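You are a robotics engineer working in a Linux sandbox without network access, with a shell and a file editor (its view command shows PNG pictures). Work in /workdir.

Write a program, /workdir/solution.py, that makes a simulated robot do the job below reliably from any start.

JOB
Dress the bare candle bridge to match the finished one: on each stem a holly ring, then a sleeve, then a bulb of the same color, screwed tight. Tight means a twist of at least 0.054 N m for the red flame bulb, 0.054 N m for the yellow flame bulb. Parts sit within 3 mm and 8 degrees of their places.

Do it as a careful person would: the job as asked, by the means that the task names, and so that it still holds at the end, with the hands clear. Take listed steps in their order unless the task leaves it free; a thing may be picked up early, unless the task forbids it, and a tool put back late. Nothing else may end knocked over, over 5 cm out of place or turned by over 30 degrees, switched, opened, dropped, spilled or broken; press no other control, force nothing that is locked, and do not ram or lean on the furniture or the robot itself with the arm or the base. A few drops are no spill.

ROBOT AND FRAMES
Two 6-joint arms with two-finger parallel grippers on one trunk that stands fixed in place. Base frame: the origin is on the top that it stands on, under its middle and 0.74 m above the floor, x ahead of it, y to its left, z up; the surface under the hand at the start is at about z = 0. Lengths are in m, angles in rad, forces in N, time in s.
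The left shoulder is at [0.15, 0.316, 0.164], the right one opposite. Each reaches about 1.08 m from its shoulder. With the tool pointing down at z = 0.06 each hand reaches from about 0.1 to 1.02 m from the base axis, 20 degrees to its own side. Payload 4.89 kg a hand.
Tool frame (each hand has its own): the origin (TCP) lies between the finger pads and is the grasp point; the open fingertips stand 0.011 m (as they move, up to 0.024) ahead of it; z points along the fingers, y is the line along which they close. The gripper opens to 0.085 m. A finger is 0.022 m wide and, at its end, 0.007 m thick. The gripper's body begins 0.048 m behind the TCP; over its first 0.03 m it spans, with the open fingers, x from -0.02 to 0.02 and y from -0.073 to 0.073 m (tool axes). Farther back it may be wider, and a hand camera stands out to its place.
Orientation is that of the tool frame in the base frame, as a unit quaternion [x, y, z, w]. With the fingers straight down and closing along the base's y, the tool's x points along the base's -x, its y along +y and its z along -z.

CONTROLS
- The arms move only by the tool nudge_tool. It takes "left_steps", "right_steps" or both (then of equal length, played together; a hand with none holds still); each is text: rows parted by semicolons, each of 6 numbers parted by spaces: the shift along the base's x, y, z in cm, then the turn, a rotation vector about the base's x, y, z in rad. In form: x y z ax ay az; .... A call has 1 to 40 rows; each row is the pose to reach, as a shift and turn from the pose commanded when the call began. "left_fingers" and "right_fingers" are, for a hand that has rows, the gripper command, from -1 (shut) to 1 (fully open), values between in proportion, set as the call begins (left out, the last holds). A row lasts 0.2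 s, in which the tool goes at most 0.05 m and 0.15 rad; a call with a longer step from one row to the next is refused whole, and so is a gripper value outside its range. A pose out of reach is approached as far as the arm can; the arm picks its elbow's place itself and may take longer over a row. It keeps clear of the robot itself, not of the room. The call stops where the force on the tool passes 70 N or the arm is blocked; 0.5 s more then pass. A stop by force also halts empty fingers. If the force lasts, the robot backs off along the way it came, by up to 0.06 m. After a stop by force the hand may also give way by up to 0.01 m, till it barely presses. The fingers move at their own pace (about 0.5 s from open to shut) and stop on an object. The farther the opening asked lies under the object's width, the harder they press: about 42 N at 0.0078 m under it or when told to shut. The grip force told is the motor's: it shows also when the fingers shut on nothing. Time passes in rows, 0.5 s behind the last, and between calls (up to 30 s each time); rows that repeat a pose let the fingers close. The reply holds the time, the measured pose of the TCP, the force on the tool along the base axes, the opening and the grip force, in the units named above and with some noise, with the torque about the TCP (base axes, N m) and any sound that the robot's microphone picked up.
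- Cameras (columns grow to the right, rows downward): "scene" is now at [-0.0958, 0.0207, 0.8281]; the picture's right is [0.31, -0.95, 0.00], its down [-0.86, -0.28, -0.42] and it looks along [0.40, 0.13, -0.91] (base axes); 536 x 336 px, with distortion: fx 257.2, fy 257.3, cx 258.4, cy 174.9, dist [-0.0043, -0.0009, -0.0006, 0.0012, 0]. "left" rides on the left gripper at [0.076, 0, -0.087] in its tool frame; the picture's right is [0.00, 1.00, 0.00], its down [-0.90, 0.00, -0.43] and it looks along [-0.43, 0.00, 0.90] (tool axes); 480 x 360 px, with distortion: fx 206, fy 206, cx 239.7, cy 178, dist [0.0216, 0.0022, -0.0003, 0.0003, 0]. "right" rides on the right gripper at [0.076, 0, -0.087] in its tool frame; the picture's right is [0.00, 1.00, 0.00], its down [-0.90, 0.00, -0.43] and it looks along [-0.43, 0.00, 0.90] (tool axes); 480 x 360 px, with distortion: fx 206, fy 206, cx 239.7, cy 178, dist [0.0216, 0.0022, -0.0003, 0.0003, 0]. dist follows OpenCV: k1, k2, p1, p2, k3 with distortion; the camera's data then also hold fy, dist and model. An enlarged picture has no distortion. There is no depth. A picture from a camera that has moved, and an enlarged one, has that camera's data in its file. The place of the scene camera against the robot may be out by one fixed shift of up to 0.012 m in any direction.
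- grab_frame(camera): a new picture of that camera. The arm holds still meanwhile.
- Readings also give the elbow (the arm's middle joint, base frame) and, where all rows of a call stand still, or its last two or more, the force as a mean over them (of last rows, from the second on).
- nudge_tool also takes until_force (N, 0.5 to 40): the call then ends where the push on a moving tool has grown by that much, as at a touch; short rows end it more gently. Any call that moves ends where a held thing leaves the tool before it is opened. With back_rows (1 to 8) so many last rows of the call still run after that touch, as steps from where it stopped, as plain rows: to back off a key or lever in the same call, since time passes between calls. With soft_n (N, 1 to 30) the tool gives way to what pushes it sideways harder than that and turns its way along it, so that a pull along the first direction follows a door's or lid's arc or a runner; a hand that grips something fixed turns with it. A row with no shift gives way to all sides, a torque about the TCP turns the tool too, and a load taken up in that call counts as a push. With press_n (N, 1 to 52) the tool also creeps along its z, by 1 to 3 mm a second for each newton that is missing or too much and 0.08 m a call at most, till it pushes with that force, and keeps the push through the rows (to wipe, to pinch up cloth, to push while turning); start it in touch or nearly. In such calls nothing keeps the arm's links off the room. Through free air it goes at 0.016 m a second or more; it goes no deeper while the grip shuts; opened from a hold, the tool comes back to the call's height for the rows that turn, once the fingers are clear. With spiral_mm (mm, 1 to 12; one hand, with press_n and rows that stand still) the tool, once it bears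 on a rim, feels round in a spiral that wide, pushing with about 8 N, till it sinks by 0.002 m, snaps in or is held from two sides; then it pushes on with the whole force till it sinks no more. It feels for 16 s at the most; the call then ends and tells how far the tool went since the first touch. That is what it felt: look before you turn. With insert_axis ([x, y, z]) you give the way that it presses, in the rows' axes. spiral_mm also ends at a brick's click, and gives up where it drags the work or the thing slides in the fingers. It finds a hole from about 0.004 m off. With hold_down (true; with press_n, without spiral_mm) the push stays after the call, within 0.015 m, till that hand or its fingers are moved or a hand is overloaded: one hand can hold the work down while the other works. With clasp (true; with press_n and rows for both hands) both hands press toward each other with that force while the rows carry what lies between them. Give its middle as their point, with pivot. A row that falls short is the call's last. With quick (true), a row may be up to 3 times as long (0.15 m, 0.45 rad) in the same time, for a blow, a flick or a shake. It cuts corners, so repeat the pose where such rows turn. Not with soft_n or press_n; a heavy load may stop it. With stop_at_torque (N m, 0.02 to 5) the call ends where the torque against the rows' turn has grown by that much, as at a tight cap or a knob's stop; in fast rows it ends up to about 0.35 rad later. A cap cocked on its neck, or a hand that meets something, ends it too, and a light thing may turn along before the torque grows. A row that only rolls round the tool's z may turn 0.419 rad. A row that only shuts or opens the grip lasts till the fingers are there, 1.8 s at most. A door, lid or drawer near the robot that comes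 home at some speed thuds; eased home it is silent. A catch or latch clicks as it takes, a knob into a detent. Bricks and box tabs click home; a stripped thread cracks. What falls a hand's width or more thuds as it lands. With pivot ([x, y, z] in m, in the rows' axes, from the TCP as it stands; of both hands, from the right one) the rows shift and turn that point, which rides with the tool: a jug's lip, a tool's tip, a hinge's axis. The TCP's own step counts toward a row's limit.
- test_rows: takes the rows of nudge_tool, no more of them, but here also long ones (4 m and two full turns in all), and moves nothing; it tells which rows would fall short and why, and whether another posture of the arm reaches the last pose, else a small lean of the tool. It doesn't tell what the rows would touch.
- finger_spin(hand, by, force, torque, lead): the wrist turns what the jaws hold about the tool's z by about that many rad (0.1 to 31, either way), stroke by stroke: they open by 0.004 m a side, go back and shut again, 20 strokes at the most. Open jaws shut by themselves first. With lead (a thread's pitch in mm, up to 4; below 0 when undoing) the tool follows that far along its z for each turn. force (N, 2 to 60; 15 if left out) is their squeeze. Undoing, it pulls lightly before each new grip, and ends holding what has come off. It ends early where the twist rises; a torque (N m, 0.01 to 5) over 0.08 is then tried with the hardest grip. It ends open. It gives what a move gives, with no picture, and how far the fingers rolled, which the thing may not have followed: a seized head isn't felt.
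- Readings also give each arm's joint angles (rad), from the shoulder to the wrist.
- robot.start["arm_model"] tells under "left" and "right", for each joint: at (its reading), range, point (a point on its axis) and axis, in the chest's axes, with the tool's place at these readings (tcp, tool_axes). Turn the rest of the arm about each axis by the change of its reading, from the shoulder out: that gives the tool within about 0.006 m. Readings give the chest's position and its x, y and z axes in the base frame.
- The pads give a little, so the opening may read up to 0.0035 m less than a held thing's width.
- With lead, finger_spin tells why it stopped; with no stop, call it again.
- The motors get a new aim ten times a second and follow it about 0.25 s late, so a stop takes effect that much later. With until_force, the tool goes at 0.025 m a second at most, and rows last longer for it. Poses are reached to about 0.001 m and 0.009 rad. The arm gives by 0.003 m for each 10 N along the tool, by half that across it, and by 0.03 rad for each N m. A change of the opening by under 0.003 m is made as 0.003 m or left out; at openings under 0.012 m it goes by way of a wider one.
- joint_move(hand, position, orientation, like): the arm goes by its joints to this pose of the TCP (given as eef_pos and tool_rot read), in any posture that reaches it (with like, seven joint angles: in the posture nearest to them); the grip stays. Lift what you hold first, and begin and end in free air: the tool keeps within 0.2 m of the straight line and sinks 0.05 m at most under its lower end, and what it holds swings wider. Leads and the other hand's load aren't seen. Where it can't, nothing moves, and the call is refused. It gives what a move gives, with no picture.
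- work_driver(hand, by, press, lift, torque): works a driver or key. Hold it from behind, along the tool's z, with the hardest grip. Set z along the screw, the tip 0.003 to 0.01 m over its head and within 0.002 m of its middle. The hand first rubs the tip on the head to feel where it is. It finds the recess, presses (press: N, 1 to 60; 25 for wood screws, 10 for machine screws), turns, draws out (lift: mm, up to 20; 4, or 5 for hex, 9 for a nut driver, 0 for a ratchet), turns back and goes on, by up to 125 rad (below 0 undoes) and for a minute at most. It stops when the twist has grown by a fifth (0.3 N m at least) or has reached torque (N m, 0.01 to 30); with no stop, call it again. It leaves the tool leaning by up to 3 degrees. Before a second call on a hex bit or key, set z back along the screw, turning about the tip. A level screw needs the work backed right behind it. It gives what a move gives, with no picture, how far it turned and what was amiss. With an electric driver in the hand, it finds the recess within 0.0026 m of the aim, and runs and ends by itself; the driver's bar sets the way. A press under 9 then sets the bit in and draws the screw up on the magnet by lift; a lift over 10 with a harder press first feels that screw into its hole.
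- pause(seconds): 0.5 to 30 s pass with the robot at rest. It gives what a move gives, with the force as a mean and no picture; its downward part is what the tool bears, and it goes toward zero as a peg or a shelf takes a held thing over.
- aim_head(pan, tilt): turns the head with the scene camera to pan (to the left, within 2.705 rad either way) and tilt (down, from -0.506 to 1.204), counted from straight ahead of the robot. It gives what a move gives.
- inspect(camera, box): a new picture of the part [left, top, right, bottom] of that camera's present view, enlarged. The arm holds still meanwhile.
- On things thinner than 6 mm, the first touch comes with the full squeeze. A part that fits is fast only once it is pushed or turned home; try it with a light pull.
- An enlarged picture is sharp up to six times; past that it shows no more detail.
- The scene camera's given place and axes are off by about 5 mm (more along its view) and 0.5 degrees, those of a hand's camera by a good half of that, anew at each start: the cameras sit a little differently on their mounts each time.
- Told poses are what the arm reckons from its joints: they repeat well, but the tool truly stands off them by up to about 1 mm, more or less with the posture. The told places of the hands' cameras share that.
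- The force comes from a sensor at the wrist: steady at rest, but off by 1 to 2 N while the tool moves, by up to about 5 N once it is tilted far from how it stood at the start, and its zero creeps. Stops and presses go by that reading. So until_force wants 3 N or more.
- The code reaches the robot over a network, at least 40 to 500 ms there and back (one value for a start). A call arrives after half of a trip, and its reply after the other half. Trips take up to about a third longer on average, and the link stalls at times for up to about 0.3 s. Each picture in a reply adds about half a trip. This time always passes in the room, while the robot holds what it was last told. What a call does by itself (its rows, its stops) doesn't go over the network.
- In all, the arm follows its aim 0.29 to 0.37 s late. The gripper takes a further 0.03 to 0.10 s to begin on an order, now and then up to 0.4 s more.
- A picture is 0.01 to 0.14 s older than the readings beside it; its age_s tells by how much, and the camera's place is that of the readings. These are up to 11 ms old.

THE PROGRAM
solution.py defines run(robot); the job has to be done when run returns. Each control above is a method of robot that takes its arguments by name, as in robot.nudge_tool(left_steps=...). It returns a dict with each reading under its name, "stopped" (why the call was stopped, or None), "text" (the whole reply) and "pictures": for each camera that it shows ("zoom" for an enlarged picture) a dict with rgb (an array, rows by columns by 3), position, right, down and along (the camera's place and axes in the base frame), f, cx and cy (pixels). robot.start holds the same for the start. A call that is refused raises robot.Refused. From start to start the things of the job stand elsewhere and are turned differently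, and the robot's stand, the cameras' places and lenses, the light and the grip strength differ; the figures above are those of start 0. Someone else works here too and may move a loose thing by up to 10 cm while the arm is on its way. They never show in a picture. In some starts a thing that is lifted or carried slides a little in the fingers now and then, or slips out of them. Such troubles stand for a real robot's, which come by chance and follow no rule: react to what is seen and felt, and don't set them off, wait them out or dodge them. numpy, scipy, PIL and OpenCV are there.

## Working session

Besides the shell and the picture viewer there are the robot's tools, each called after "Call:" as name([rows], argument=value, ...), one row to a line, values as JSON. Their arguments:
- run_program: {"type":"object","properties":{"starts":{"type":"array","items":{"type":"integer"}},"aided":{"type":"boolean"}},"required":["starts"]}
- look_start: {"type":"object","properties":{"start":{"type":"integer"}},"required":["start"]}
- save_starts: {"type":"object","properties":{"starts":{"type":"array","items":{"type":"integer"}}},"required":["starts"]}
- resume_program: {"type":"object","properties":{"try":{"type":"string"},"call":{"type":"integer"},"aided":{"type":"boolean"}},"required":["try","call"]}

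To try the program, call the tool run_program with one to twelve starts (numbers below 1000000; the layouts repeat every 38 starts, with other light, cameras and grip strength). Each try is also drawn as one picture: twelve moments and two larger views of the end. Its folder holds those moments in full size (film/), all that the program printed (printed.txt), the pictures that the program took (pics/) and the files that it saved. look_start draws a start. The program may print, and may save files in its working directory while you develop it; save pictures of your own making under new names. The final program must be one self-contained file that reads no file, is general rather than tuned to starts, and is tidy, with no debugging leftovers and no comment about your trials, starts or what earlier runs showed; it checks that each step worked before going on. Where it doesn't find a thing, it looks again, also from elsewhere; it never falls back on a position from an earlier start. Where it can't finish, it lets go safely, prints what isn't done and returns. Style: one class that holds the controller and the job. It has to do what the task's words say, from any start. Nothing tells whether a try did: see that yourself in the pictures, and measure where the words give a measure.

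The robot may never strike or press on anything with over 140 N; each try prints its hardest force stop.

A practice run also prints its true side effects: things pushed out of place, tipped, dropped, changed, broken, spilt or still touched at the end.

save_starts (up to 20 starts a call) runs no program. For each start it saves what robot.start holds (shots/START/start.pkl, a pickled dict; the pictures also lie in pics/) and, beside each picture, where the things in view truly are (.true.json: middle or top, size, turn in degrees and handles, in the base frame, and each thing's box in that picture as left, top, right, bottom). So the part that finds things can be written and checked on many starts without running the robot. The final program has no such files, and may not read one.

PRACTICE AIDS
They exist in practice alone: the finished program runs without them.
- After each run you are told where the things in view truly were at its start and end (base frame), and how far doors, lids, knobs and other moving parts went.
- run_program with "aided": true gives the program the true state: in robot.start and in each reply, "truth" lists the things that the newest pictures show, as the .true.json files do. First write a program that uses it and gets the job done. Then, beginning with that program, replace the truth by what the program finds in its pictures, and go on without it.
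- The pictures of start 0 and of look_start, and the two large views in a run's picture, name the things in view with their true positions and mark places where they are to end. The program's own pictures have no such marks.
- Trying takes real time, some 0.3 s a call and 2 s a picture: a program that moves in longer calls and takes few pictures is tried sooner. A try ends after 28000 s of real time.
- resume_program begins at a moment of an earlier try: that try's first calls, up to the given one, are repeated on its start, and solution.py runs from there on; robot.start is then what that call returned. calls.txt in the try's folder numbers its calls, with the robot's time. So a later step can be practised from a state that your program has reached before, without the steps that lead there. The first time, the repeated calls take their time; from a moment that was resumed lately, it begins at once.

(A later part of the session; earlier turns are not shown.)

```bash
cd /workdir && wc -l src/*.py && cat src/p1_shapes.py src/p2_arm.py
```

```text
  176 src/p1_shapes.py
  251 src/p2_arm.py
   97 src/p3_view.py
  175 src/p4_find.py
  226 src/p4b_measure.py
   78 src/p4c_grasp.py
  158 src/p5_motion.py
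  144 src/p6_look.py
  384 src/p7_job.py
 1689 total
"""Dress the bare candle bridge to match the finished one: rings, then sleeves, then bulbs."""
from types import SimpleNamespace as Rec

import cv2
import numpy as np
from scipy.optimize import least_squares
from scipy.spatial.transform import Rotation

# ---------------------------------------------------------------- shapes of the things (m)

UP = np.array([0.0, 0.0, 1.0])
KINDS = ("ring", "sleeve", "bulb")
BRIDGE_SIZE = (0.25, 0.072, 0.024)
STEP_SIZE = (0.08, 0.072, 0.045)
BOARD_SIZE = (0.16, 0.054, 0.02)
STEM_OFFSETS = (-0.085, 0.0, 0.085)
STEM_FEET = (0.024, 0.045, 0.024)
STEM_TOPS = (0.096, 0.142, 0.096)
STEM_RADIUS = 0.009
SOCKET_BORE, SOCKET_RIM = 0.007, 0.0079
RING_RADIUS, RING_BORE, RING_HEIGHT = 0.025, 0.009, 0.012
BERRY_RADIUS, BERRY_CIRCLE, BERRY_HEIGHT = 0.0027, 0.0184, 0.013
SLEEVE_RADIUS, SLEEVE_BORE = 0.0117, 0.0089
SHORT, TALL = 0.06, 0.085
BULB_RADIUS, BULB_LENGTH, BULB_WAIST = 0.011, 0.057, 0.029
THREAD_PITCH, THREAD_START, THREAD_END = 0.0025, 0.004, 0.0115
# Profiles are (height from the lower end, radius).
THREAD = ((0.0, 0.0035), (0.0025, 0.0056), (0.013, 0.0056))
NECK = ((0.013, 0.0073), (0.017, 0.0083))
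GLASS = ((0.017, 0.0083), (0.024, 0.011), (0.034, 0.011), (0.046, 0.0073), (0.057, 0.0018))


def unit(v):
    return v / (np.linalg.norm(v, axis=-1, keepdims=True) + 1e-12)


def dot(a, b):
    return np.sum(a * b, axis=-1)


def level(angle):
    """The horizontal unit vector(s) at this heading."""
    return np.stack([np.cos(angle), np.sin(angle), np.zeros_like(angle)], -1)


def heading(v):
    return float(np.arctan2(v[1], v[0]))


def turn(vector):
    return Rotation.from_rotvec(vector).as_matrix()


def turn_between(a, b):
    """The smallest rotation that takes the unit vector a to b."""
    axis = np.cross(a, b)
    return turn(unit(axis) * np.arctan2(np.linalg.norm(axis), a @ b))


def tool_down(yaw, lean=0.0):
    """Tool axes with the camera behind the heading yaw and the fingers leaning toward it."""
    return turn(yaw * UP) @ turn([0, -lean, 0]) @ np.diag([-1.0, 1.0, -1.0])


def part(kind, foot, axis=UP, **more):
    """A round thing: foot is the middle of its lower end, axis points to its top, mark across."""
    length = {"ring": RING_HEIGHT, "sleeve": TALL, "bulb": BULB_LENGTH, "socket": 0.0}[kind]
    mark = unit(np.cross([0, 1.0, 0] if abs(axis[1]) < 0.9 else [1.0, 0, 0], axis))
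    fields = {"length": length, "colour": None, "mark": mark, "gripped": False, **more}
    return Rec(kind=kind, foot=np.array(foot, float), axis=np.array(axis, float), **fields)


def fixture(kind, pose, **more):
    """A board or a bridge at (x, y, yaw); fitted lists the kinds of part on each stem."""
    fields = {"fitted": [[], [], []], **more}
    return Rec(kind=kind, foot=np.array([pose[0], pose[1], 0.0]), yaw=pose[2], **fields)


def middle(thing):
    return thing.foot + thing.axis * thing.length / 2 if hasattr(thing, "axis") else thing.foot


def is_lying(thing):
    return abs(thing.axis[2]) < 0.7


def stem_top(bridge, index):
    return bridge.foot + STEM_OFFSETS[index] * level(bridge.yaw) + STEM_TOPS[index] * UP


def seated(bridge, index, kind):
    """A part as it is to sit on one of the stems."""
    top, free = stem_top(bridge, index), STEM_TOPS[index] - STEM_FEET[index]
    if kind == "sleeve":
        return part(kind, top - (free - RING_HEIGHT) * UP, length=free - RING_HEIGHT)
    return part(kind, top - (free if kind == "ring" else THREAD_END) * UP)


def hoop(thing, height, radius, count=48):
    """Points on a circle round a part's axis."""
    across = level(np.arange(count) * 2 * np.pi / count)[:, :2]
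    across = across @ [thing.mark, np.cross(thing.axis, thing.mark)]
    return thing.foot + height * thing.axis + radius * across


def balls(centres, radius):
    centres = np.atleast_2d(centres)
    return np.column_stack([centres, np.broadcast_to(radius, len(centres))])


def rod_balls(start, end, radius, spacing=0.008):
    count = int(np.linalg.norm(np.subtract(end, start)) / spacing) + 2
    return balls(np.linspace(start, end, count), radius)


def slab_balls(thing, size, radius=0.005):
    """Balls that cover the top of a box standing on the table."""
    spans = [np.linspace(-1, 1, int(s / 0.011) + 1) * (s / 2 - 0.003) for s in size[:2]]
    along, across = (g.reshape(-1, 1) for g in np.meshgrid(*spans))
    top = thing.foot + (size[2] - 0.003) * UP
    return balls(top + along * level(thing.yaw) + across * level(thing.yaw + np.pi / 2), radius)


def thing_balls(thing):
    """A thing as rows of (x, y, z, radius), for clearance checks."""
    if thing.kind == "socket":
        return balls(thing.foot, STEM_RADIUS)
    if thing.kind == "ring":
        return balls(hoop(thing, RING_HEIGHT / 2, RING_RADIUS - 0.007, 14), 0.0075)
    if thing.kind == "sleeve":
        ends = [thing.foot + s * thing.axis for s in (0.008, thing.length - 0.008)]
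        return rod_balls(*ends, 0.0125)
    if thing.kind == "bulb":
        heights = np.array([0.005, 0.014, 0.024, 0.034, 0.044, 0.052])[:, None]
        return balls(thing.foot + heights * thing.axis, [0.006, 0.008, 0.011, 0.011, 0.008, 0.005])
    if thing.kind == "board":
        pegs = [thing.foot + s * level(thing.yaw) + 0.019 * UP for s in (-0.053, 0, 0.053)]
        return np.vstack([slab_balls(thing, BOARD_SIZE), balls(pegs, 0.008)])
    clouds = [slab_balls(thing, BRIDGE_SIZE), slab_balls(thing, STEP_SIZE)]
    for index, kinds in enumerate(thing.fitted):
        top = stem_top(thing, index)
        clouds.append(rod_balls([*top[:2], STEM_FEET[index]], top - 0.006 * UP, STEM_RADIUS))
        clouds += [thing_balls(seated(thing, index, kind)) for kind in kinds]
    return np.vstack(clouds)


def outline_balls(thing):
    """A thing as balls that also cover its sides, for what it hides in a picture."""
    cloud = thing_balls(thing)
    low = cloud[cloud[:, 2] < 0.05]
    return np.vstack([cloud] + [low * [1, 1, share, 1] for share in (0.15, 0.55)])


def changed(thing, **fields):
    return Rec(**{**vars(thing), **fields})


def moved(thing, shift, axes=np.eye(3)):
    """A copy of a part, turned by axes and then shifted."""
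    return changed(thing, foot=shift + axes @ thing.foot, axis=axes @ thing.axis, mark=axes @ thing.mark)


def turned(thing, axes):
    """A copy of a part, turned about its middle."""
    return moved(thing, middle(thing) - axes @ middle(thing), axes)


def flipped(thing):
    return turned(thing, turn(np.pi * thing.mark))


def distance_between(cloud, other):
    spans = np.linalg.norm(cloud[:, None, :3] - other[:, :3], axis=-1)
    return (spans - cloud[:, 3:] - other[:, 3]).min()


# ---------------------------------------------------------------- the arms

HANDS = ("left", "right")
OTHER = {"left": "right", "right": "left"}
SIDE = {"left": 1.0, "right": -1.0}
SHOULDER = {"left": np.array([0.06, 0.42, 0.164]), "right": np.array([0.06, -0.42, 0.164])}
UPPER_ARM, FOREARM, WRIST_OFFSET, WRIST_LINK, TOOL_LENGTH = 0.425, 0.392, 0.134, 0.1, 0.242
JOINT_LOW = np.array([-2.9, -1.55, 0.3, -1.05, 0.4, -2.9])
JOINT_HIGH = np.array([2.9, 1.85, 2.82, 4.6, 2.74, 2.9])
JOINT_WEIGHTS = np.array([1.0, 1.0, 1.0, 0.6, 0.6, 0.4])
ROUTE_SPREAD = np.array([0.3, 0.3, 0.4, 0.4, 0.2, 0.3])
PARKED = np.array([-2.8, -0.2, 0.75, 0.55, np.pi / 2, 0.0])
ROW_SHIFT, ROW_TURN, ROW_JOINT = 0.047, 0.143, 0.2
YAWS = np.arange(24) * np.pi / 12
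FULL_GAP = 0.085
TRAVEL_HEIGHT = 0.22
CAMERA_PLACE = np.array([0.0763, 0.0, -0.0864])
CAMERA_AXES = np.array([[0, 1, 0], [-0.9028, 0, -0.43], [-0.43, 0, 0.9028]])
TRUNK = np.vstack([
    rod_balls([0, 0, 0.1], [-0.14, 0, 0.8], 0.024, 0.02),
    balls([-0.11, 0, 0.85], 0.1),
    balls(0.034 * level(np.arange(12) * np.pi / 6) + 0.03 * UP, 0.02),
    balls([0, 0, 0.06], 0.04),
    rod_balls([-0.11, 0.015, 0.094], [0.065, 0.015, 0.094], 0.014, 0.014),
    rod_balls([-0.11, -0.015, 0.094], [0.065, -0.015, 0.094], 0.014, 0.014),
])


def arm_plane(hand, first_joint):
    """The direction in which an arm points, and the one toward its shoulder's side."""
    angle = -SIDE[hand] * first_joint
    return level(angle), SIDE[hand] * level(angle - np.pi / 2)


def inverse_kinematics(hand, place, axes):
    """Joint angles (nan where out of reach) for one tool pose or for an array of them."""
    side, z = SIDE[hand], axes[..., 2]
    wrist = place - TOOL_LENGTH * z - SHOULDER[hand]
    with np.errstate(invalid="ignore"):
        q1 = (-side * np.arctan2(wrist[..., 1], wrist[..., 0])
              - np.arcsin(WRIST_OFFSET / np.hypot(wrist[..., 0], wrist[..., 1])))
        ahead, across = arm_plane(hand, q1)
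        link = side * unit(np.cross(across, z))
        wrist = wrist - WRIST_LINK * link
        out, up = dot(wrist, ahead), wrist[..., 2]
        q3 = np.arccos((out**2 + up**2 - UPPER_ARM**2 - FOREARM**2) / (2 * UPPER_ARM * FOREARM))
        q2 = np.arctan2(out, up) - np.arctan2(FOREARM * np.sin(q3), UPPER_ARM + FOREARM * np.cos(q3))
        q4 = q2 + q3 + np.pi / 2 - np.arctan2(dot(link, ahead), link[..., 2])
        q4 = (q4 + 1.335) % (2 * np.pi) - 1.335
        q5 = np.arccos(np.clip(dot(across, z), -1, 1))
        q6 = -side * np.arctan2(dot(np.cross(-link, axes[..., 0]), z), dot(-link, axes[..., 0]))
    return np.stack([q1, q2, q3, q4, q5, q6], -1)


def forward_kinematics(hand, q):
    """The tool's pose, and the links as capsules (start, end, radius) from the base outward."""
    side, base = SIDE[hand], SHOULDER[hand]
    ahead, across = arm_plane(hand, q[..., 0])

    def pitched(angle):
        return np.sin(angle)[..., None] * ahead + np.cos(angle)[..., None] * UP

    elbow = base + UPPER_ARM * pitched(q[..., 1])
    forearm_end = elbow + FOREARM * pitched(q[..., 1] + q[..., 2])
    link = pitched(q[..., 1] + q[..., 2] - q[..., 3] + np.pi / 2)
    wrist = forearm_end + WRIST_OFFSET * across + WRIST_LINK * link
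    z = np.cos(q[..., 4:5]) * across + side * np.sin(q[..., 4:5]) * np.cross(link, across)
    x = -np.cos(q[..., 5:6]) * link + side * np.sin(q[..., 5:6]) * np.cross(z, link)
    column = base + 0 * across
    links = [
        (column - 0.14 * UP, column + 0.02 * UP, 0.06),
        (column + 0.038 * across, column + 0.158 * across, 0.06),
        (column + 0.138 * across, elbow + 0.138 * across, 0.05),
        (elbow + 0.027 * across, elbow + 0.147 * across, 0.055),
        (elbow + 0.007 * across, forearm_end + 0.007 * across, 0.04),
        (forearm_end - 0.013 * across, forearm_end + 0.127 * across, 0.042),
        (wrist - 0.12 * link, wrist, 0.042),
        (wrist - 0.02 * z, wrist + 0.09 * z, 0.042),
    ]
    return Rec(place=wrist + TOOL_LENGTH * z, axes=np.stack([x, np.cross(z, x), z], -1), links=links)


def fingertip(gap):
    """How far the fingertips stand ahead of the TCP at this opening."""
    return 0.024 - 0.0572 * (1 - np.sqrt(1 - ((gap / 2 - 0.005) / 0.0572) ** 2))


def gripper_boxes(gap):
    """The gripper as boxes in the tool frame: their middles and half sizes."""
    tip, half, width = fingertip(gap), gap / 2, 0.064 + 0.009 * gap / FULL_GAP
    spans = [((-0.02, 0.02), (-width, width), (-0.1, -0.046)),
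             ((-0.038, 0.038), (-0.042, 0.042), (-0.145, -0.078)),
             ((0.062, 0.1), (-0.015, 0.015), (-0.12, -0.079)),
             ((0.036, 0.07), (-0.006, 0.006), (-0.125, -0.098)),
             ((-0.056, -0.036), (-0.016, 0.016), (-0.13, -0.082))]
    for s in (1, -1):
        spans += [((-0.011, 0.011), (s * half, s * (half + 0.008)), (tip - 0.012, tip)),
                  ((-0.011, 0.011), (s * half, s * (half + 0.014)), (tip - 0.038, tip - 0.012)),
                  ((-0.018, 0.018), (s * half, s * (half + 0.032)), (tip - 0.07, tip - 0.038))]
    spans = np.array(spans)
    return spans.mean(-1), np.abs(np.diff(spans)[..., 0]) / 2


def arm_balls(hand, q):
    """A whole arm with its open gripper as balls."""
    arm = forward_kinematics(hand, q)
    hand_balls = balls([[0, 0, -0.09], [0, 0.04, -0.03], [0, -0.04, -0.03], [0.06, 0, -0.1]], 0.05)
    hand_balls[:, :3] = arm.place + hand_balls[:, :3] @ arm.axes.T
    return np.vstack([hand_balls] + [rod_balls(*link, spacing=0.04) for link in arm.links])


def links_to_balls(links, cloud):
    """For each pose, the least distance from the capsules to balls (shared or one set per pose)."""
    least = np.inf
    for start, end, radius in links:
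        span, offset = (end - start)[:, None], cloud[..., :3] - start[:, None]
        t = np.clip(dot(offset, span) / dot(span, span), 0, 1)[..., None]
        distance = np.linalg.norm(offset - t * span, axis=-1) - cloud[..., 3] - radius
        least = np.minimum(least, distance.min(-1))
    return least


def hand_to_balls(arm, gap, cloud, load=None):
    """For each pose, the least distance (up to 0.06) from the gripper and its load to balls."""
    local = (cloud[..., :3] - arm.place[:, None]) @ arm.axes
    radii = np.broadcast_to(cloud[..., 3], local.shape[:2])
    near = np.linalg.norm(local - [0, 0, -0.04], axis=-1) < radii + 0.18
    pose, local, radii = np.nonzero(near)[0], local[near][:, None], radii[near]
    middles, halves = gripper_boxes(gap)
    distance = np.linalg.norm(np.maximum(np.abs(local - middles) - halves, 0), axis=-1).min(-1)
    if load is not None:
        to_load = np.linalg.norm(local - load[:, :3], axis=-1) - load[:, 3]
        distance = np.minimum(distance, to_load.min(-1))
    least = np.full(len(arm.place), 0.06)
    np.minimum.at(least, pose, distance - radii)
    return least


def clearance(hand, q, gap, scene, load=None):
    """For each row of joint angles, the room to the robot itself, to things and to the table.

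    scene holds the things and the other arm as balls, and the x of the wall; load is a held thing
    as balls in the tool frame. The margins that the robot keeps from itself are taken off.
    """
    room = np.full((len(q), 3), -1.0)
    valid = np.all((q >= JOINT_LOW) & (q <= JOINT_HIGH), axis=-1)
    if not valid.any():
        return room
    arm = forward_kinematics(hand, q[valid])
    t = np.linspace(0, 1, 9)[:, None]
    inner = np.concatenate([
        np.concatenate([a[:, None] + t * (b - a)[:, None], np.full((len(a), 9, 1), r)], -1)
        for a, b, r in arm.links[:3]], 1)
    middles, halves = gripper_boxes(gap)
    centres = arm.place[:, None] + middles @ arm.axes.transpose(0, 2, 1)
    extents = halves @ np.abs(arm.axes).transpose(0, 2, 1)
    wrist_ends = np.stack([end for link in arm.links[4:] for end in link[:2]], 1)
    outward = dot(arm.links[7][0] - SHOULDER[hand], arm_plane(hand, q[valid, 0])[0])
    to_robot = [
        links_to_balls(arm.links[5:], inner) - 0.034,
        hand_to_balls(arm, gap, inner, load) - 0.028,
        links_to_balls(arm.links[1:], scene.other_arm) - 0.045,
        hand_to_balls(arm, gap, scene.other_arm, load) - 0.04,
        links_to_balls(arm.links[1:], TRUNK) - 0.004,
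        hand_to_balls(arm, gap, TRUNK, load) - 0.002,
        scene.wall - (centres + extents)[..., 0].max(-1),
        scene.wall - wrist_ends[..., 0].max(-1) - 0.045,
        outward - 0.08,
    ]
    to_things = [
        links_to_balls(arm.links[1:2] + arm.links[4:], scene.things[::2]) - 0.012,
        hand_to_balls(arm, gap, scene.things, load),
    ]
    lowest = (centres - extents)[..., 2]
    to_table = [lowest.min(-1), lowest[:, :5].min(-1) - 0.005, wrist_ends[..., 2].min(-1) - 0.06]
    if load is not None:
        heights = arm.place[:, None, 2] + arm.axes[:, 2] @ load[:, :3].T
        to_table.append((heights - load[:, 3]).min(-1))
    room[valid] = np.column_stack([np.min(r, axis=0) for r in (to_robot, to_things, to_table)])
    return room


def joint_path(hand, corners, step=1.0):
    """Joint angles along straight joint moves, spaced by step times the length of a fast row."""
    fine = np.vstack([np.linspace(a, b, 40, endpoint=False) for a, b in zip(corners, corners[1:])]
                     + [corners[-1]])
    arm = forward_kinematics(hand, fine)
    turns = Rotation.from_matrix(arm.axes[1:] @ arm.axes[:-1].transpose(0, 2, 1)).magnitude()
    lengths = np.max([np.linalg.norm(np.diff(arm.place, axis=0), axis=1) / ROW_SHIFT,
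                      turns / ROW_TURN, np.abs(np.diff(fine, axis=0)).max(1) / ROW_JOINT], axis=0)
    done = np.concatenate([[0], np.cumsum(lengths + 1e-9)])
    marks = eased(done[-1] / step) * done[-1]
    return np.column_stack([np.interp(marks, done, q) for q in fine.T])


def eased(length):
    """Fractions of a way of this many full steps, with shorter steps at both ends."""
    index = np.arange(int(np.ceil(length + 1.0)))
    steps = np.minimum(1.0, 0.5 * (1 + np.minimum(index, index[::-1])))
    return np.cumsum(steps) / steps.sum()


def straight_path(start, end, shift=ROW_SHIFT):
    """Places and axes along the straight way between two poses."""
    spin = Rotation.from_matrix(end[1] @ start[1].T).as_rotvec()
    length = max(np.linalg.norm(end[0] - start[0]) / shift, np.linalg.norm(spin) / ROW_TURN)
    t = eased(length)[:, None]
    return start[0] + t * (end[0] - start[0]), turn(t * spin) @ start[1]


def lifted(places, *heights):
    return [places + height * UP for height in heights]


def way_up(hand, q, room):
    """Joint angles straight up from these to the travel height, or as far as the robot allows."""
    arm, (to_robot, _, to_table) = forward_kinematics(hand, q), room(q[None])[0]
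    lifts = np.arange(0.02, TRAVEL_HEIGHT - max(to_table, 0) + 0.019, 0.02)[:, None]
    way = inverse_kinematics(hand, arm.place + lifts * UP, np.tile(arm.axes, (len(lifts), 1, 1)))
    free = np.logical_and.accumulate(room(way)[:, 0] > min(to_robot, 0) - 0.002)
    return [q, *way[free]]


def find_route(hand, start, goal, room):
    """Corners of a short joint path on which room stays positive, or None."""

    def is_free(a, b):
        path = joint_path(hand, [a, b], 0.4)
        return room(path[2::5]).min(initial=1) > 0 and room(path).min() > 0

    if is_free(start, goal):
        return [start, goal]
    random = np.random.default_rng(0)
    trees = ([[start]], [[goal]])
    for spread in (0.5, 1.0, 1.5, 2.5):
        share = np.clip(random.uniform(-0.3, 1.3, (200, 1)), 0, 1)
        stops = start + share * (goal - start) + spread * random.normal(size=(200, 6)) * ROUTE_SPREAD
        stops = stops[room(stops) > 0.004]
        detours = sum(np.linalg.norm((stops - q) * JOINT_WEIGHTS, axis=1) for q in (start, goal))
        for stop in stops[np.argsort(detours)[:25]]:
            found = []
            for tree in trees:
                near = sorted(tree[1:], key=lambda way: np.abs(way[-1] - stop).max())[:2]
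                found.append(next((w for w in tree[:1] + near if is_free(w[-1], stop)), None))
                if found[-1]:
                    tree.append(found[-1] + [stop])
            if all(found):
                return found[0] + [stop] + found[1][::-1]
    return None
```

```bash
cd /workdir && cat src/p7_job.py
```

```text
    # ------------------------------------------------------------ planning

    def stems_for(self, thing):
        """The stems that are ready for this part, the low ones first."""
        return [i for i in (0, 2, 1) if len(self.bare.fitted[i]) == KINDS.index(thing.kind)
                and abs(seated(self.bare, i, thing.kind).length - thing.length) < 0.005
                and thing.colour in (None, self.colours[i])]

    def stem_poses(self, hand, held, index):
        """Tool poses that hold a part at the mouth of a stem, and those with room, the best first."""
        top = stem_top(self.bare, index)
        places, axes = poses_for(held, top + held.length / 2 * UP)
        depth = top[2] - seated(self.bare, index, held.kind).foot[2] - 0.006
        gap = WIDTH[held.kind]
        order = self.ranked(hand, lifted(places, -depth, 0.04, -depth / 2, 0.0), axes, gap + PLAY)
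        seen = self.ranked(hand, [looking_past(held, places, axes)], axes, gap, load=thing_balls(held))
        return places, axes, [i for i in order if i in seen]

    def free_grasps(self, hand, thing, grasps):
        """Indices of the grasps for which this hand has room, the best first."""
        places, axes, above = (stacked(grasps, field) for field in ("place", "axes", "above"))
        stages = [places, places + 0.012 * UP, (places + above) / 2, *lifted(above, 0.0, 0.025, 0.05)]
        openings, penalty, order = stacked(grasps, "opening"), stacked(grasps, "penalty"), []
        for opening in np.unique(openings):
            group = np.nonzero(openings == opening)[0]
            order += list(group[self.ranked(
                hand, [stage[group] for stage in stages], axes[group], opening, penalty[group], thing)])
        return order

    def plan(self, thing):
        """The most useful way to take a part: a hand, grasps in order, and what they allow."""
        grasps, plans = grasps_of(thing), []
        for hand in (self.hand, OTHER[self.hand]):
            order = self.free_grasps(hand, thing, grasps)
            direct = [i for i in order if grasps[i].use == TO_STEM]
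            for i in direct[:4]:
                held = as_held(thing, grasps[i].place, grasps[i].axes)
                if any(len(self.stem_poses(hand, held, index)[2]) > 1 for index in self.stems_for(thing)):
                    return Rec(hand=hand, order=[i] + [j for j in direct if j != i], use=TO_STEM)
            standing = [i for i in order if grasps[i].use == TO_STAND]
            plans += [Rec(hand=hand, order=indices, use=use)
                      for use, indices in ((TO_STAND, standing), (TO_MOVE, order)) if indices]
        return max(plans, key=lambda plan: (plan.use, -grasps[plan.order[0]].opening), default=None)

    def choose(self, kind):
        """The part to take next, with its plan; it may be one that lies in the way."""
        wanted = [thing for thing in self.parts if thing.kind == kind]
        fitting = [thing for thing in wanted if self.stems_for(thing)]
        options = [(thing, plan) for thing in fitting or wanted if (plan := self.plan(thing))]
        if options:
            return max(options, key=lambda option: (
                option[0].score > 0.3, self.stems_for(option[0]) != [1], option[1].use, option[1].hand == self.hand))
        for blocked in fitting:
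            for thing in sorted(self.parts, key=lambda t: np.linalg.norm(middle(t) - middle(blocked)))[1:]:
                near = distance_between(thing_balls(thing), thing_balls(blocked)) < 0.05
                if near and (plan := self.plan(thing)):
                    return thing, plan
            if is_lying(blocked):
                return blocked, Rec(hand="left" if blocked.foot[1] > 0 else "right")
        self.outdated = True
        raise Failed(f"no {kind} that is still needed was found within reach")

    # ------------------------------------------------------------ handling parts

    def forget(self, thing):
        self.parts = [other for other in self.parts if other is not thing]

    def examine(self, thing):
        """Looks at a part and its neighbours from above, and measures it closely."""
        self.look_round(middle(thing))
        near = [other for other in self.parts
                if other.kind == thing.kind and np.linalg.norm((middle(other) - middle(thing))[:2]) < 0.03]
        if not near:
            raise Failed(f"the {thing.kind} is no longer where it was")
        guess = min(near, key=lambda other: np.linalg.norm(middle(other) - middle(thing)))
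        view = self.close_up(guess, 0.02)
        thing = grounded(view, measure_loose(view, guess))
        self.forget(guess)
        if thing.score < 0.4:
            raise Failed(f"what looked like a {thing.kind} is none")
        self.parts.append(thing)
        return thing

    def pick(self, thing, plan):
        """Takes a part with the first of the planned grasps that can be reached, and lifts it."""
        grasps = grasps_of(thing)
        opening = grasps[plan.order[0]].opening
        order = [i for i in plan.order if grasps[i].opening == opening]
        i = self.go_to_any(stacked(grasps, "above"), stacked(grasps, "axes"), order, opening)
        view = self.close_up(thing)
        seen = grounded(view, measure_loose(view, thing, 0.002, sure=True))
        if seen.score < 0.4:
            raise Failed(f"the {thing.kind} is no longer where it was")
        grasp = grasps_of(seen)[i]
        if not self.feel(grasp.place + 0.012 * UP, grasp.axes, shift=0.02, until_force=10):
            self.feel(grasp.place, grasp.axes, shift=0.006, until_force=8)
        is_down = self.pose()[0][2] < grasp.place[2] + 0.003
        if is_down:
            self.set_fingers(grasp.width - SQUEEZE)
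        place, axes = self.pose()
        if is_down and -0.003 < self.gap() - grasp.width < opening - grasp.width - 0.004:
            self.forget(thing)
            self.held = changed(as_held(seen, place, axes), width=grasp.width, up=axes[2],
                                origin=middle(seen), use=plan.use, tries=0)
        else:
            self.set_fingers(opening)
        self.rise(0.012, shift=0.01)
        self.slide(grasp.above)
        if not self.held:
            raise Failed(f"the fingers did not get hold of the {thing.kind}")

    def roll_aside(self, thing):
        """Rolls a lying part toward its freer side, in short strokes of the shut fingertips."""
        others = self.scene(self.hand, without=thing).things
        way = max((side * unit(np.cross(UP, thing.axis)) for side in (1, -1)),
                  key=lambda way: distance_between(thing_balls(moved(thing, 0.02 * way)), others))
        crown = middle(thing) + 0.002 * way + (BULB_RADIUS + fingertip(0)) * UP
        places, axes = np.array([crown] * 2), np.array([tool_down(heading(side * way)) for side in (1, -1)])
        order = self.ranked(self.hand, lifted(places, 0.008, 0.03, 0.07), axes, 0.0, without=thing)
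        i = self.go_to_any(places + 0.03 * UP, axes, order, 0.0)
        for stroke in range(3):
            place = crown + 0.007 * stroke * way
            self.slide(place + 0.007 * UP, axes[i], shift=0.015)
            if not self.feel(place - 0.004 * UP, axes[i], shift=0.002, until_force=3):
                break
            self.slide(self.pose()[0] + 0.014 * way - 0.0007 * UP, axes[i], shift=0.003)
            self.rise(0.008, shift=0.004)
            self.forget(thing)
            thing = moved(thing, 0.007 * way)
            self.parts.append(thing)

    def fetch(self, kind):
        """Picks up the part that is to be handled next, or makes room for the fingers."""
        thing, plan = self.choose(kind)
        self.use(plan.hand)
        thing = self.examine(thing)
        plan = self.plan(thing)
        if plan:
            self.use(plan.hand)
            self.pick(thing, plan)
        elif is_lying(thing):
            self.roll_aside(thing)
        else:
            raise Failed(f"there is no room to take the {thing.kind}")

    def measure_held(self):
        """Looks how the part lies between the fingers now; tells whether it could be made out."""
        view = self.close_up(moved(self.held, *self.pose()), 0.008)
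        seen = moved(self.held, view.tool_place, view.tool_axes)
        for _ in range(3):
            guess, seen = seen, measure_held(view, seen)
            if np.linalg.norm(seen.foot - guess.foot) < 0.0015:
                break
        if seen.score > 0.35:
            self.held = as_held(seen, view.tool_place, view.tool_axes)
        return seen.score > 0.35

    def release(self):
        self.held = None
        self.set_fingers(self.gap() + PLAY)

    def free_spots(self, near):
        """Places on the bare table with room round them, the nearest first."""
        x, y = np.mgrid[0.15:self.wall - 0.15:0.035, -0.42:0.43:0.035]
        spots = np.column_stack([x.ravel(), y.ravel(), np.zeros(x.size)])
        spots = spots[evidence(self.views, "table", spots[:, None] + circle(0.04, 0.0)) > 0.7]
        cloud = np.vstack([self.scene(self.hand).things] + [balls(SHOULDER[hand], 0.12) for hand in HANDS])
        room = (np.linalg.norm(spots[:, None, :2] - cloud[:, :2], axis=-1) - cloud[:, 3]).min(1)
        cost = np.linalg.norm(spots - near, axis=1) - 6 * np.minimum(room, 0.09)
        return [spots[i] for i in np.argsort(cost) if room[i] > 0.05]

    def set_down(self):
        """Puts the held part on a free spot, if possible one from which it can go to its stem."""
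        held = self.held
        upright = held.use == TO_STAND or abs(held.up @ held.axis) > 0.7
        height = held.length / 2 if upright else BULB_RADIUS
        enough = TO_STAND if held.kind == "sleeve" and not upright else TO_STEM
        options = []
        for spot in self.free_spots(held.origin)[:30]:
            places, axes = poses_for(held, spot + height * UP, resting_up(held, upright))
            order = self.ranked(self.hand, lifted(places, 0.003, 0.025, 0.05, 0.1), axes, held.width + PLAY)
            for i in order[:1] if upright else order[:12:2]:
                plan = self.plan(moved(held, places[i], axes[i]))
                options.append((plan.use if plan else -1, spot, places[i], axes[i]))
            if options and (max(option[0] for option in options) >= enough or not self.stems_for(held)):
                break
        if not options:
            raise Failed(f"there is no free spot for the {held.kind}")
        _, spot, place, axes = max(options, key=lambda option: option[0])
        self.travel(inverse_kinematics(self.hand, place + 0.05 * UP, axes))
        if held.width == WIDTH[held.kind]:
            self.measure_held()
        axes = turn_between(axes @ resting_up(self.held, upright), UP) @ axes
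        place = spot + height * UP - axes @ middle(self.held)
        if not self.feel(place + 0.012 * UP, axes, shift=0.025, until_force=6):
            self.feel(place - 0.004 * UP, axes, shift=0.002, until_force=3)
        self.parts.append(changed(moved(self.held, *self.pose()), score=0.5))
        self.release()
        self.rise(0.05, shift=0.02)

    # ------------------------------------------------------------ dressing a stem

    def locate_stem(self, index):
        top = stem_top(self.bare, index)
        socket = measure_socket(self.close_up(part("socket", top), 0.009), top)
        if socket.score < 0.35:
            self.outdated = True
            raise Failed("the stem is no longer where it was")
        self.bare.foot = self.bare.foot + socket.foot - top
        return socket.foot

    def enter(self, index):
        """Brings the lower end of the held part onto a stem, or down to the thread of its socket."""
        kind = self.held.kind
        places, axes, order = self.stem_poses(self.hand, self.held, index)
        self.go_to_any(looking_past(self.held, places, axes), axes, order)
        for _ in range(4):
            if not self.measure_held():
                raise Failed(f"the {kind} could not be made out in the fingers")
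            top, axes = self.locate_stem(index), self.pose()[1]
            axes = turn_between(axes @ self.held.axis, UP) @ axes
            mouth = top - axes @ self.held.foot
            self.slide(mouth + 0.012 * UP, axes, shift=0.02)
            touched = self.feel(mouth + 0.003 * UP, axes, shift=0.004, until_force=8) or self.feel(
                mouth - 0.011 * UP, axes, shift=0.002, until_force=6)
            depth = mouth[2] - self.pose()[0][2]
            if (touched and 0.0035 < depth < 0.009) if kind == "bulb" else depth > 0.006:
                return mouth
            self.slide(mouth + 0.012 * UP, axes)
            self.slide(looking_past(self.held, mouth, axes), axes)
        raise Failed(f"the {kind} does not go onto its stem")

    def slip_on(self, index):
        """Puts the held ring or sleeve over a stem and down to its seat."""
        mouth, kind = self.enter(index), self.held.kind
        seat = seated(self.bare, index, kind)
        place = mouth - (STEM_TOPS[index] - seat.foot[2]) * UP
        for _ in range(3):
            if not self.feel(place + 0.008 * UP, shift=0.005, until_force=10):
                self.feel(place - 0.003 * UP, shift=0.002, until_force=5)
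            self.release()
            self.slide(mouth + 0.03 * UP if kind == "ring" else place + 0.04 * UP)
            seen = measure_fitted(self.close_up(seat), seat)
            short = seen.foot[2] - seat.foot[2]
            if seen.score < 0.4:
                break
            if short < 0.0025:
                self.bare.fitted[index].append(kind)
                return
            self.slide(place + short * UP, shift=0.01, until_force=8)
            self.set_fingers(WIDTH[kind] - SQUEEZE)
        self.set_fingers(WIDTH[kind] + PLAY)
        self.outdated = True
        raise Failed(f"the {kind} was not seen on its seat")

    def stand_in(self, index):
        """Stands the held bulb in a socket."""
        self.enter(index)
        self.release()
        self.bare.fitted[index].append("bulb")
        self.screwed[index] = 0.0
        self.rise(0.04, shift=0.015)

    def deliver(self):
        """Takes the held part to a stem that is ready for it, or else to the table."""
        self.held.tries += 1
        if self.held.use == TO_STEM and self.held.tries < 3:
            for index in self.stems_for(self.held):
                if self.stem_poses(self.hand, self.held, index)[2]:
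                    return self.stand_in(index) if self.held.kind == "bulb" else self.slip_on(index)
        return self.set_down()

    def twist_after(self, angle):
        """Rolls the tool by this angle, and reads the torque about the upright."""
        place, axes = self.pose()
        self.follow(np.array([place] * 3), np.array([axes @ turn(angle * UP)] * 3))
        return self.reading[f"{self.hand}_torque"][2]

    def try_twist(self):
        """Turns the bulb on in small steps with a firm grip; returns the twist that it then holds."""
        slack, twists = self.twist_after(0), []
        self.set_fingers(WIDTH["bulb"] - SQUEEZE)
        while len(twists) < 12 and max(twists, default=0) < TWIST_WANTED:
            twists.append(self.twist_after(0.03) - slack)
        self.set_fingers(WIDTH["bulb"] + PLAY)
        return np.mean(twists[-2:])

    def spin(self, index, angle):
        """Turns the bulb in or out along its thread; tells whether the twist ended that."""
        reply = self.call("finger_spin", hand=self.hand, by=angle, torque=0.07 if angle > 0 else 0.3,
                          lead=np.copysign(1000 * THREAD_PITCH, angle))
        self.screwed[index] += np.copysign(reply["fingers rolled"], angle)
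        return "twist" in reply["text"]

    def tighten(self, index):
        """Takes a bulb that stands in its socket from above and screws it tight."""
        whole = 2 * np.pi * (THREAD_END - THREAD_START) / THREAD_PITCH
        depth = np.interp(self.screwed[index], [0, whole], [THREAD_START, THREAD_END])
        bulb = part("bulb", stem_top(self.bare, index) - depth * UP)
        axes = np.array([tool_down(yaw) for yaw in YAWS])
        places = np.tile(bulb.foot + 0.042 * UP, (len(YAWS), 1))
        for hand in (self.hand, OTHER[self.hand]):
            roll = np.nan_to_num(inverse_kinematics(hand, places, axes)[:, 5])
            order = self.ranked(hand, lifted(places, 0.0, 0.02, 0.06), axes, WIDTH["bulb"] + PLAY, np.abs(roll))
            if order:
                break
        self.use(hand)
        i = self.go_to_any(places + 0.06 * UP, axes, order, WIDTH["bulb"] + PLAY)
        seen = measure_fitted(self.close_up(bulb), bulb)
        if seen.score < 0.35 or seen.axis[2] < np.cos(0.2):
            self.bare.fitted[index].pop()
            self.outdated = True
            raise Failed("the bulb does not stand in its socket")
        self.slide(places[i], axes[i], shift=0.015, until_force=8)
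        for _ in range(6):
            left = 1.3 * whole - self.screwed[index]
            if left < 1:
                break
            if self.spin(index, min(10.0, left)) and (twist := self.try_twist()) > 1.3 * TWIST_NEEDED:
                if self.screwed[index] > 0.6 * whole:
                    self.tight[index] = True
                    print(f"The bulb on stem {index + 1} is tight at {twist:.2f} N m.")
                    return
                self.spin(index, -self.screwed[index])
                self.feel(places[i] - 0.002 * UP, shift=0.002, until_force=5)
                self.set_fingers(WIDTH["bulb"] + PLAY)
        self.screwed[index] = whole
        raise Failed("the bulb did not get tight")

    # ------------------------------------------------------------ the job

    def missing(self):
        fitted = self.bare.fitted if self.bare else [[]] * 3
        return [(kind, index) for kind in KINDS for index in range(3) if kind not in fitted[index]]

    def step(self):
        """Does the next thing that the job needs."""
        if self.outdated:
            return self.survey()
        for hand in (self.hand, OTHER[self.hand]):
            if not self.mount[hand].any():
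                self.use(hand)
                return self.calibrate()
        if self.held:
            return self.deliver()
        for index in range(3):
            if "bulb" in self.bare.fitted[index] and not self.tight[index]:
                return self.tighten(index)
        return self.fetch(self.missing()[0][0])

    def withdraw(self):
        """Lets go of a part that is still held, and takes both arms out of the way."""
        if self.held:
            try:
                self.set_down()
            except Failed:
                if self.held:
                    self.feel(self.pose()[0] * [1, 1, 0], shift=0.005, until_force=3)
                    self.release()
        self.park()

    def run(self):
        failures = 0
        for _ in range(MOST_STEPS):
            if all(self.tight) or failures > MOST_FAILURES:
                break
            try:
                self.step()
            except Failed as failure:
                print(f"Trying again: {failure}.")
                failures += 1
        try:
            self.withdraw()
        except Failed as failure:
            print(f"The hand could not be taken away: {failure}.")
        for kind, index in self.missing():
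            print(f"Not done: the {kind} on stem {index + 1}.")
        for index in np.nonzero(np.logical_not(self.tight))[0]:
            print(f"Not done: screwing tight the bulb on stem {index + 1}.")


def run(robot):
    BridgeDresser(robot).run()
```

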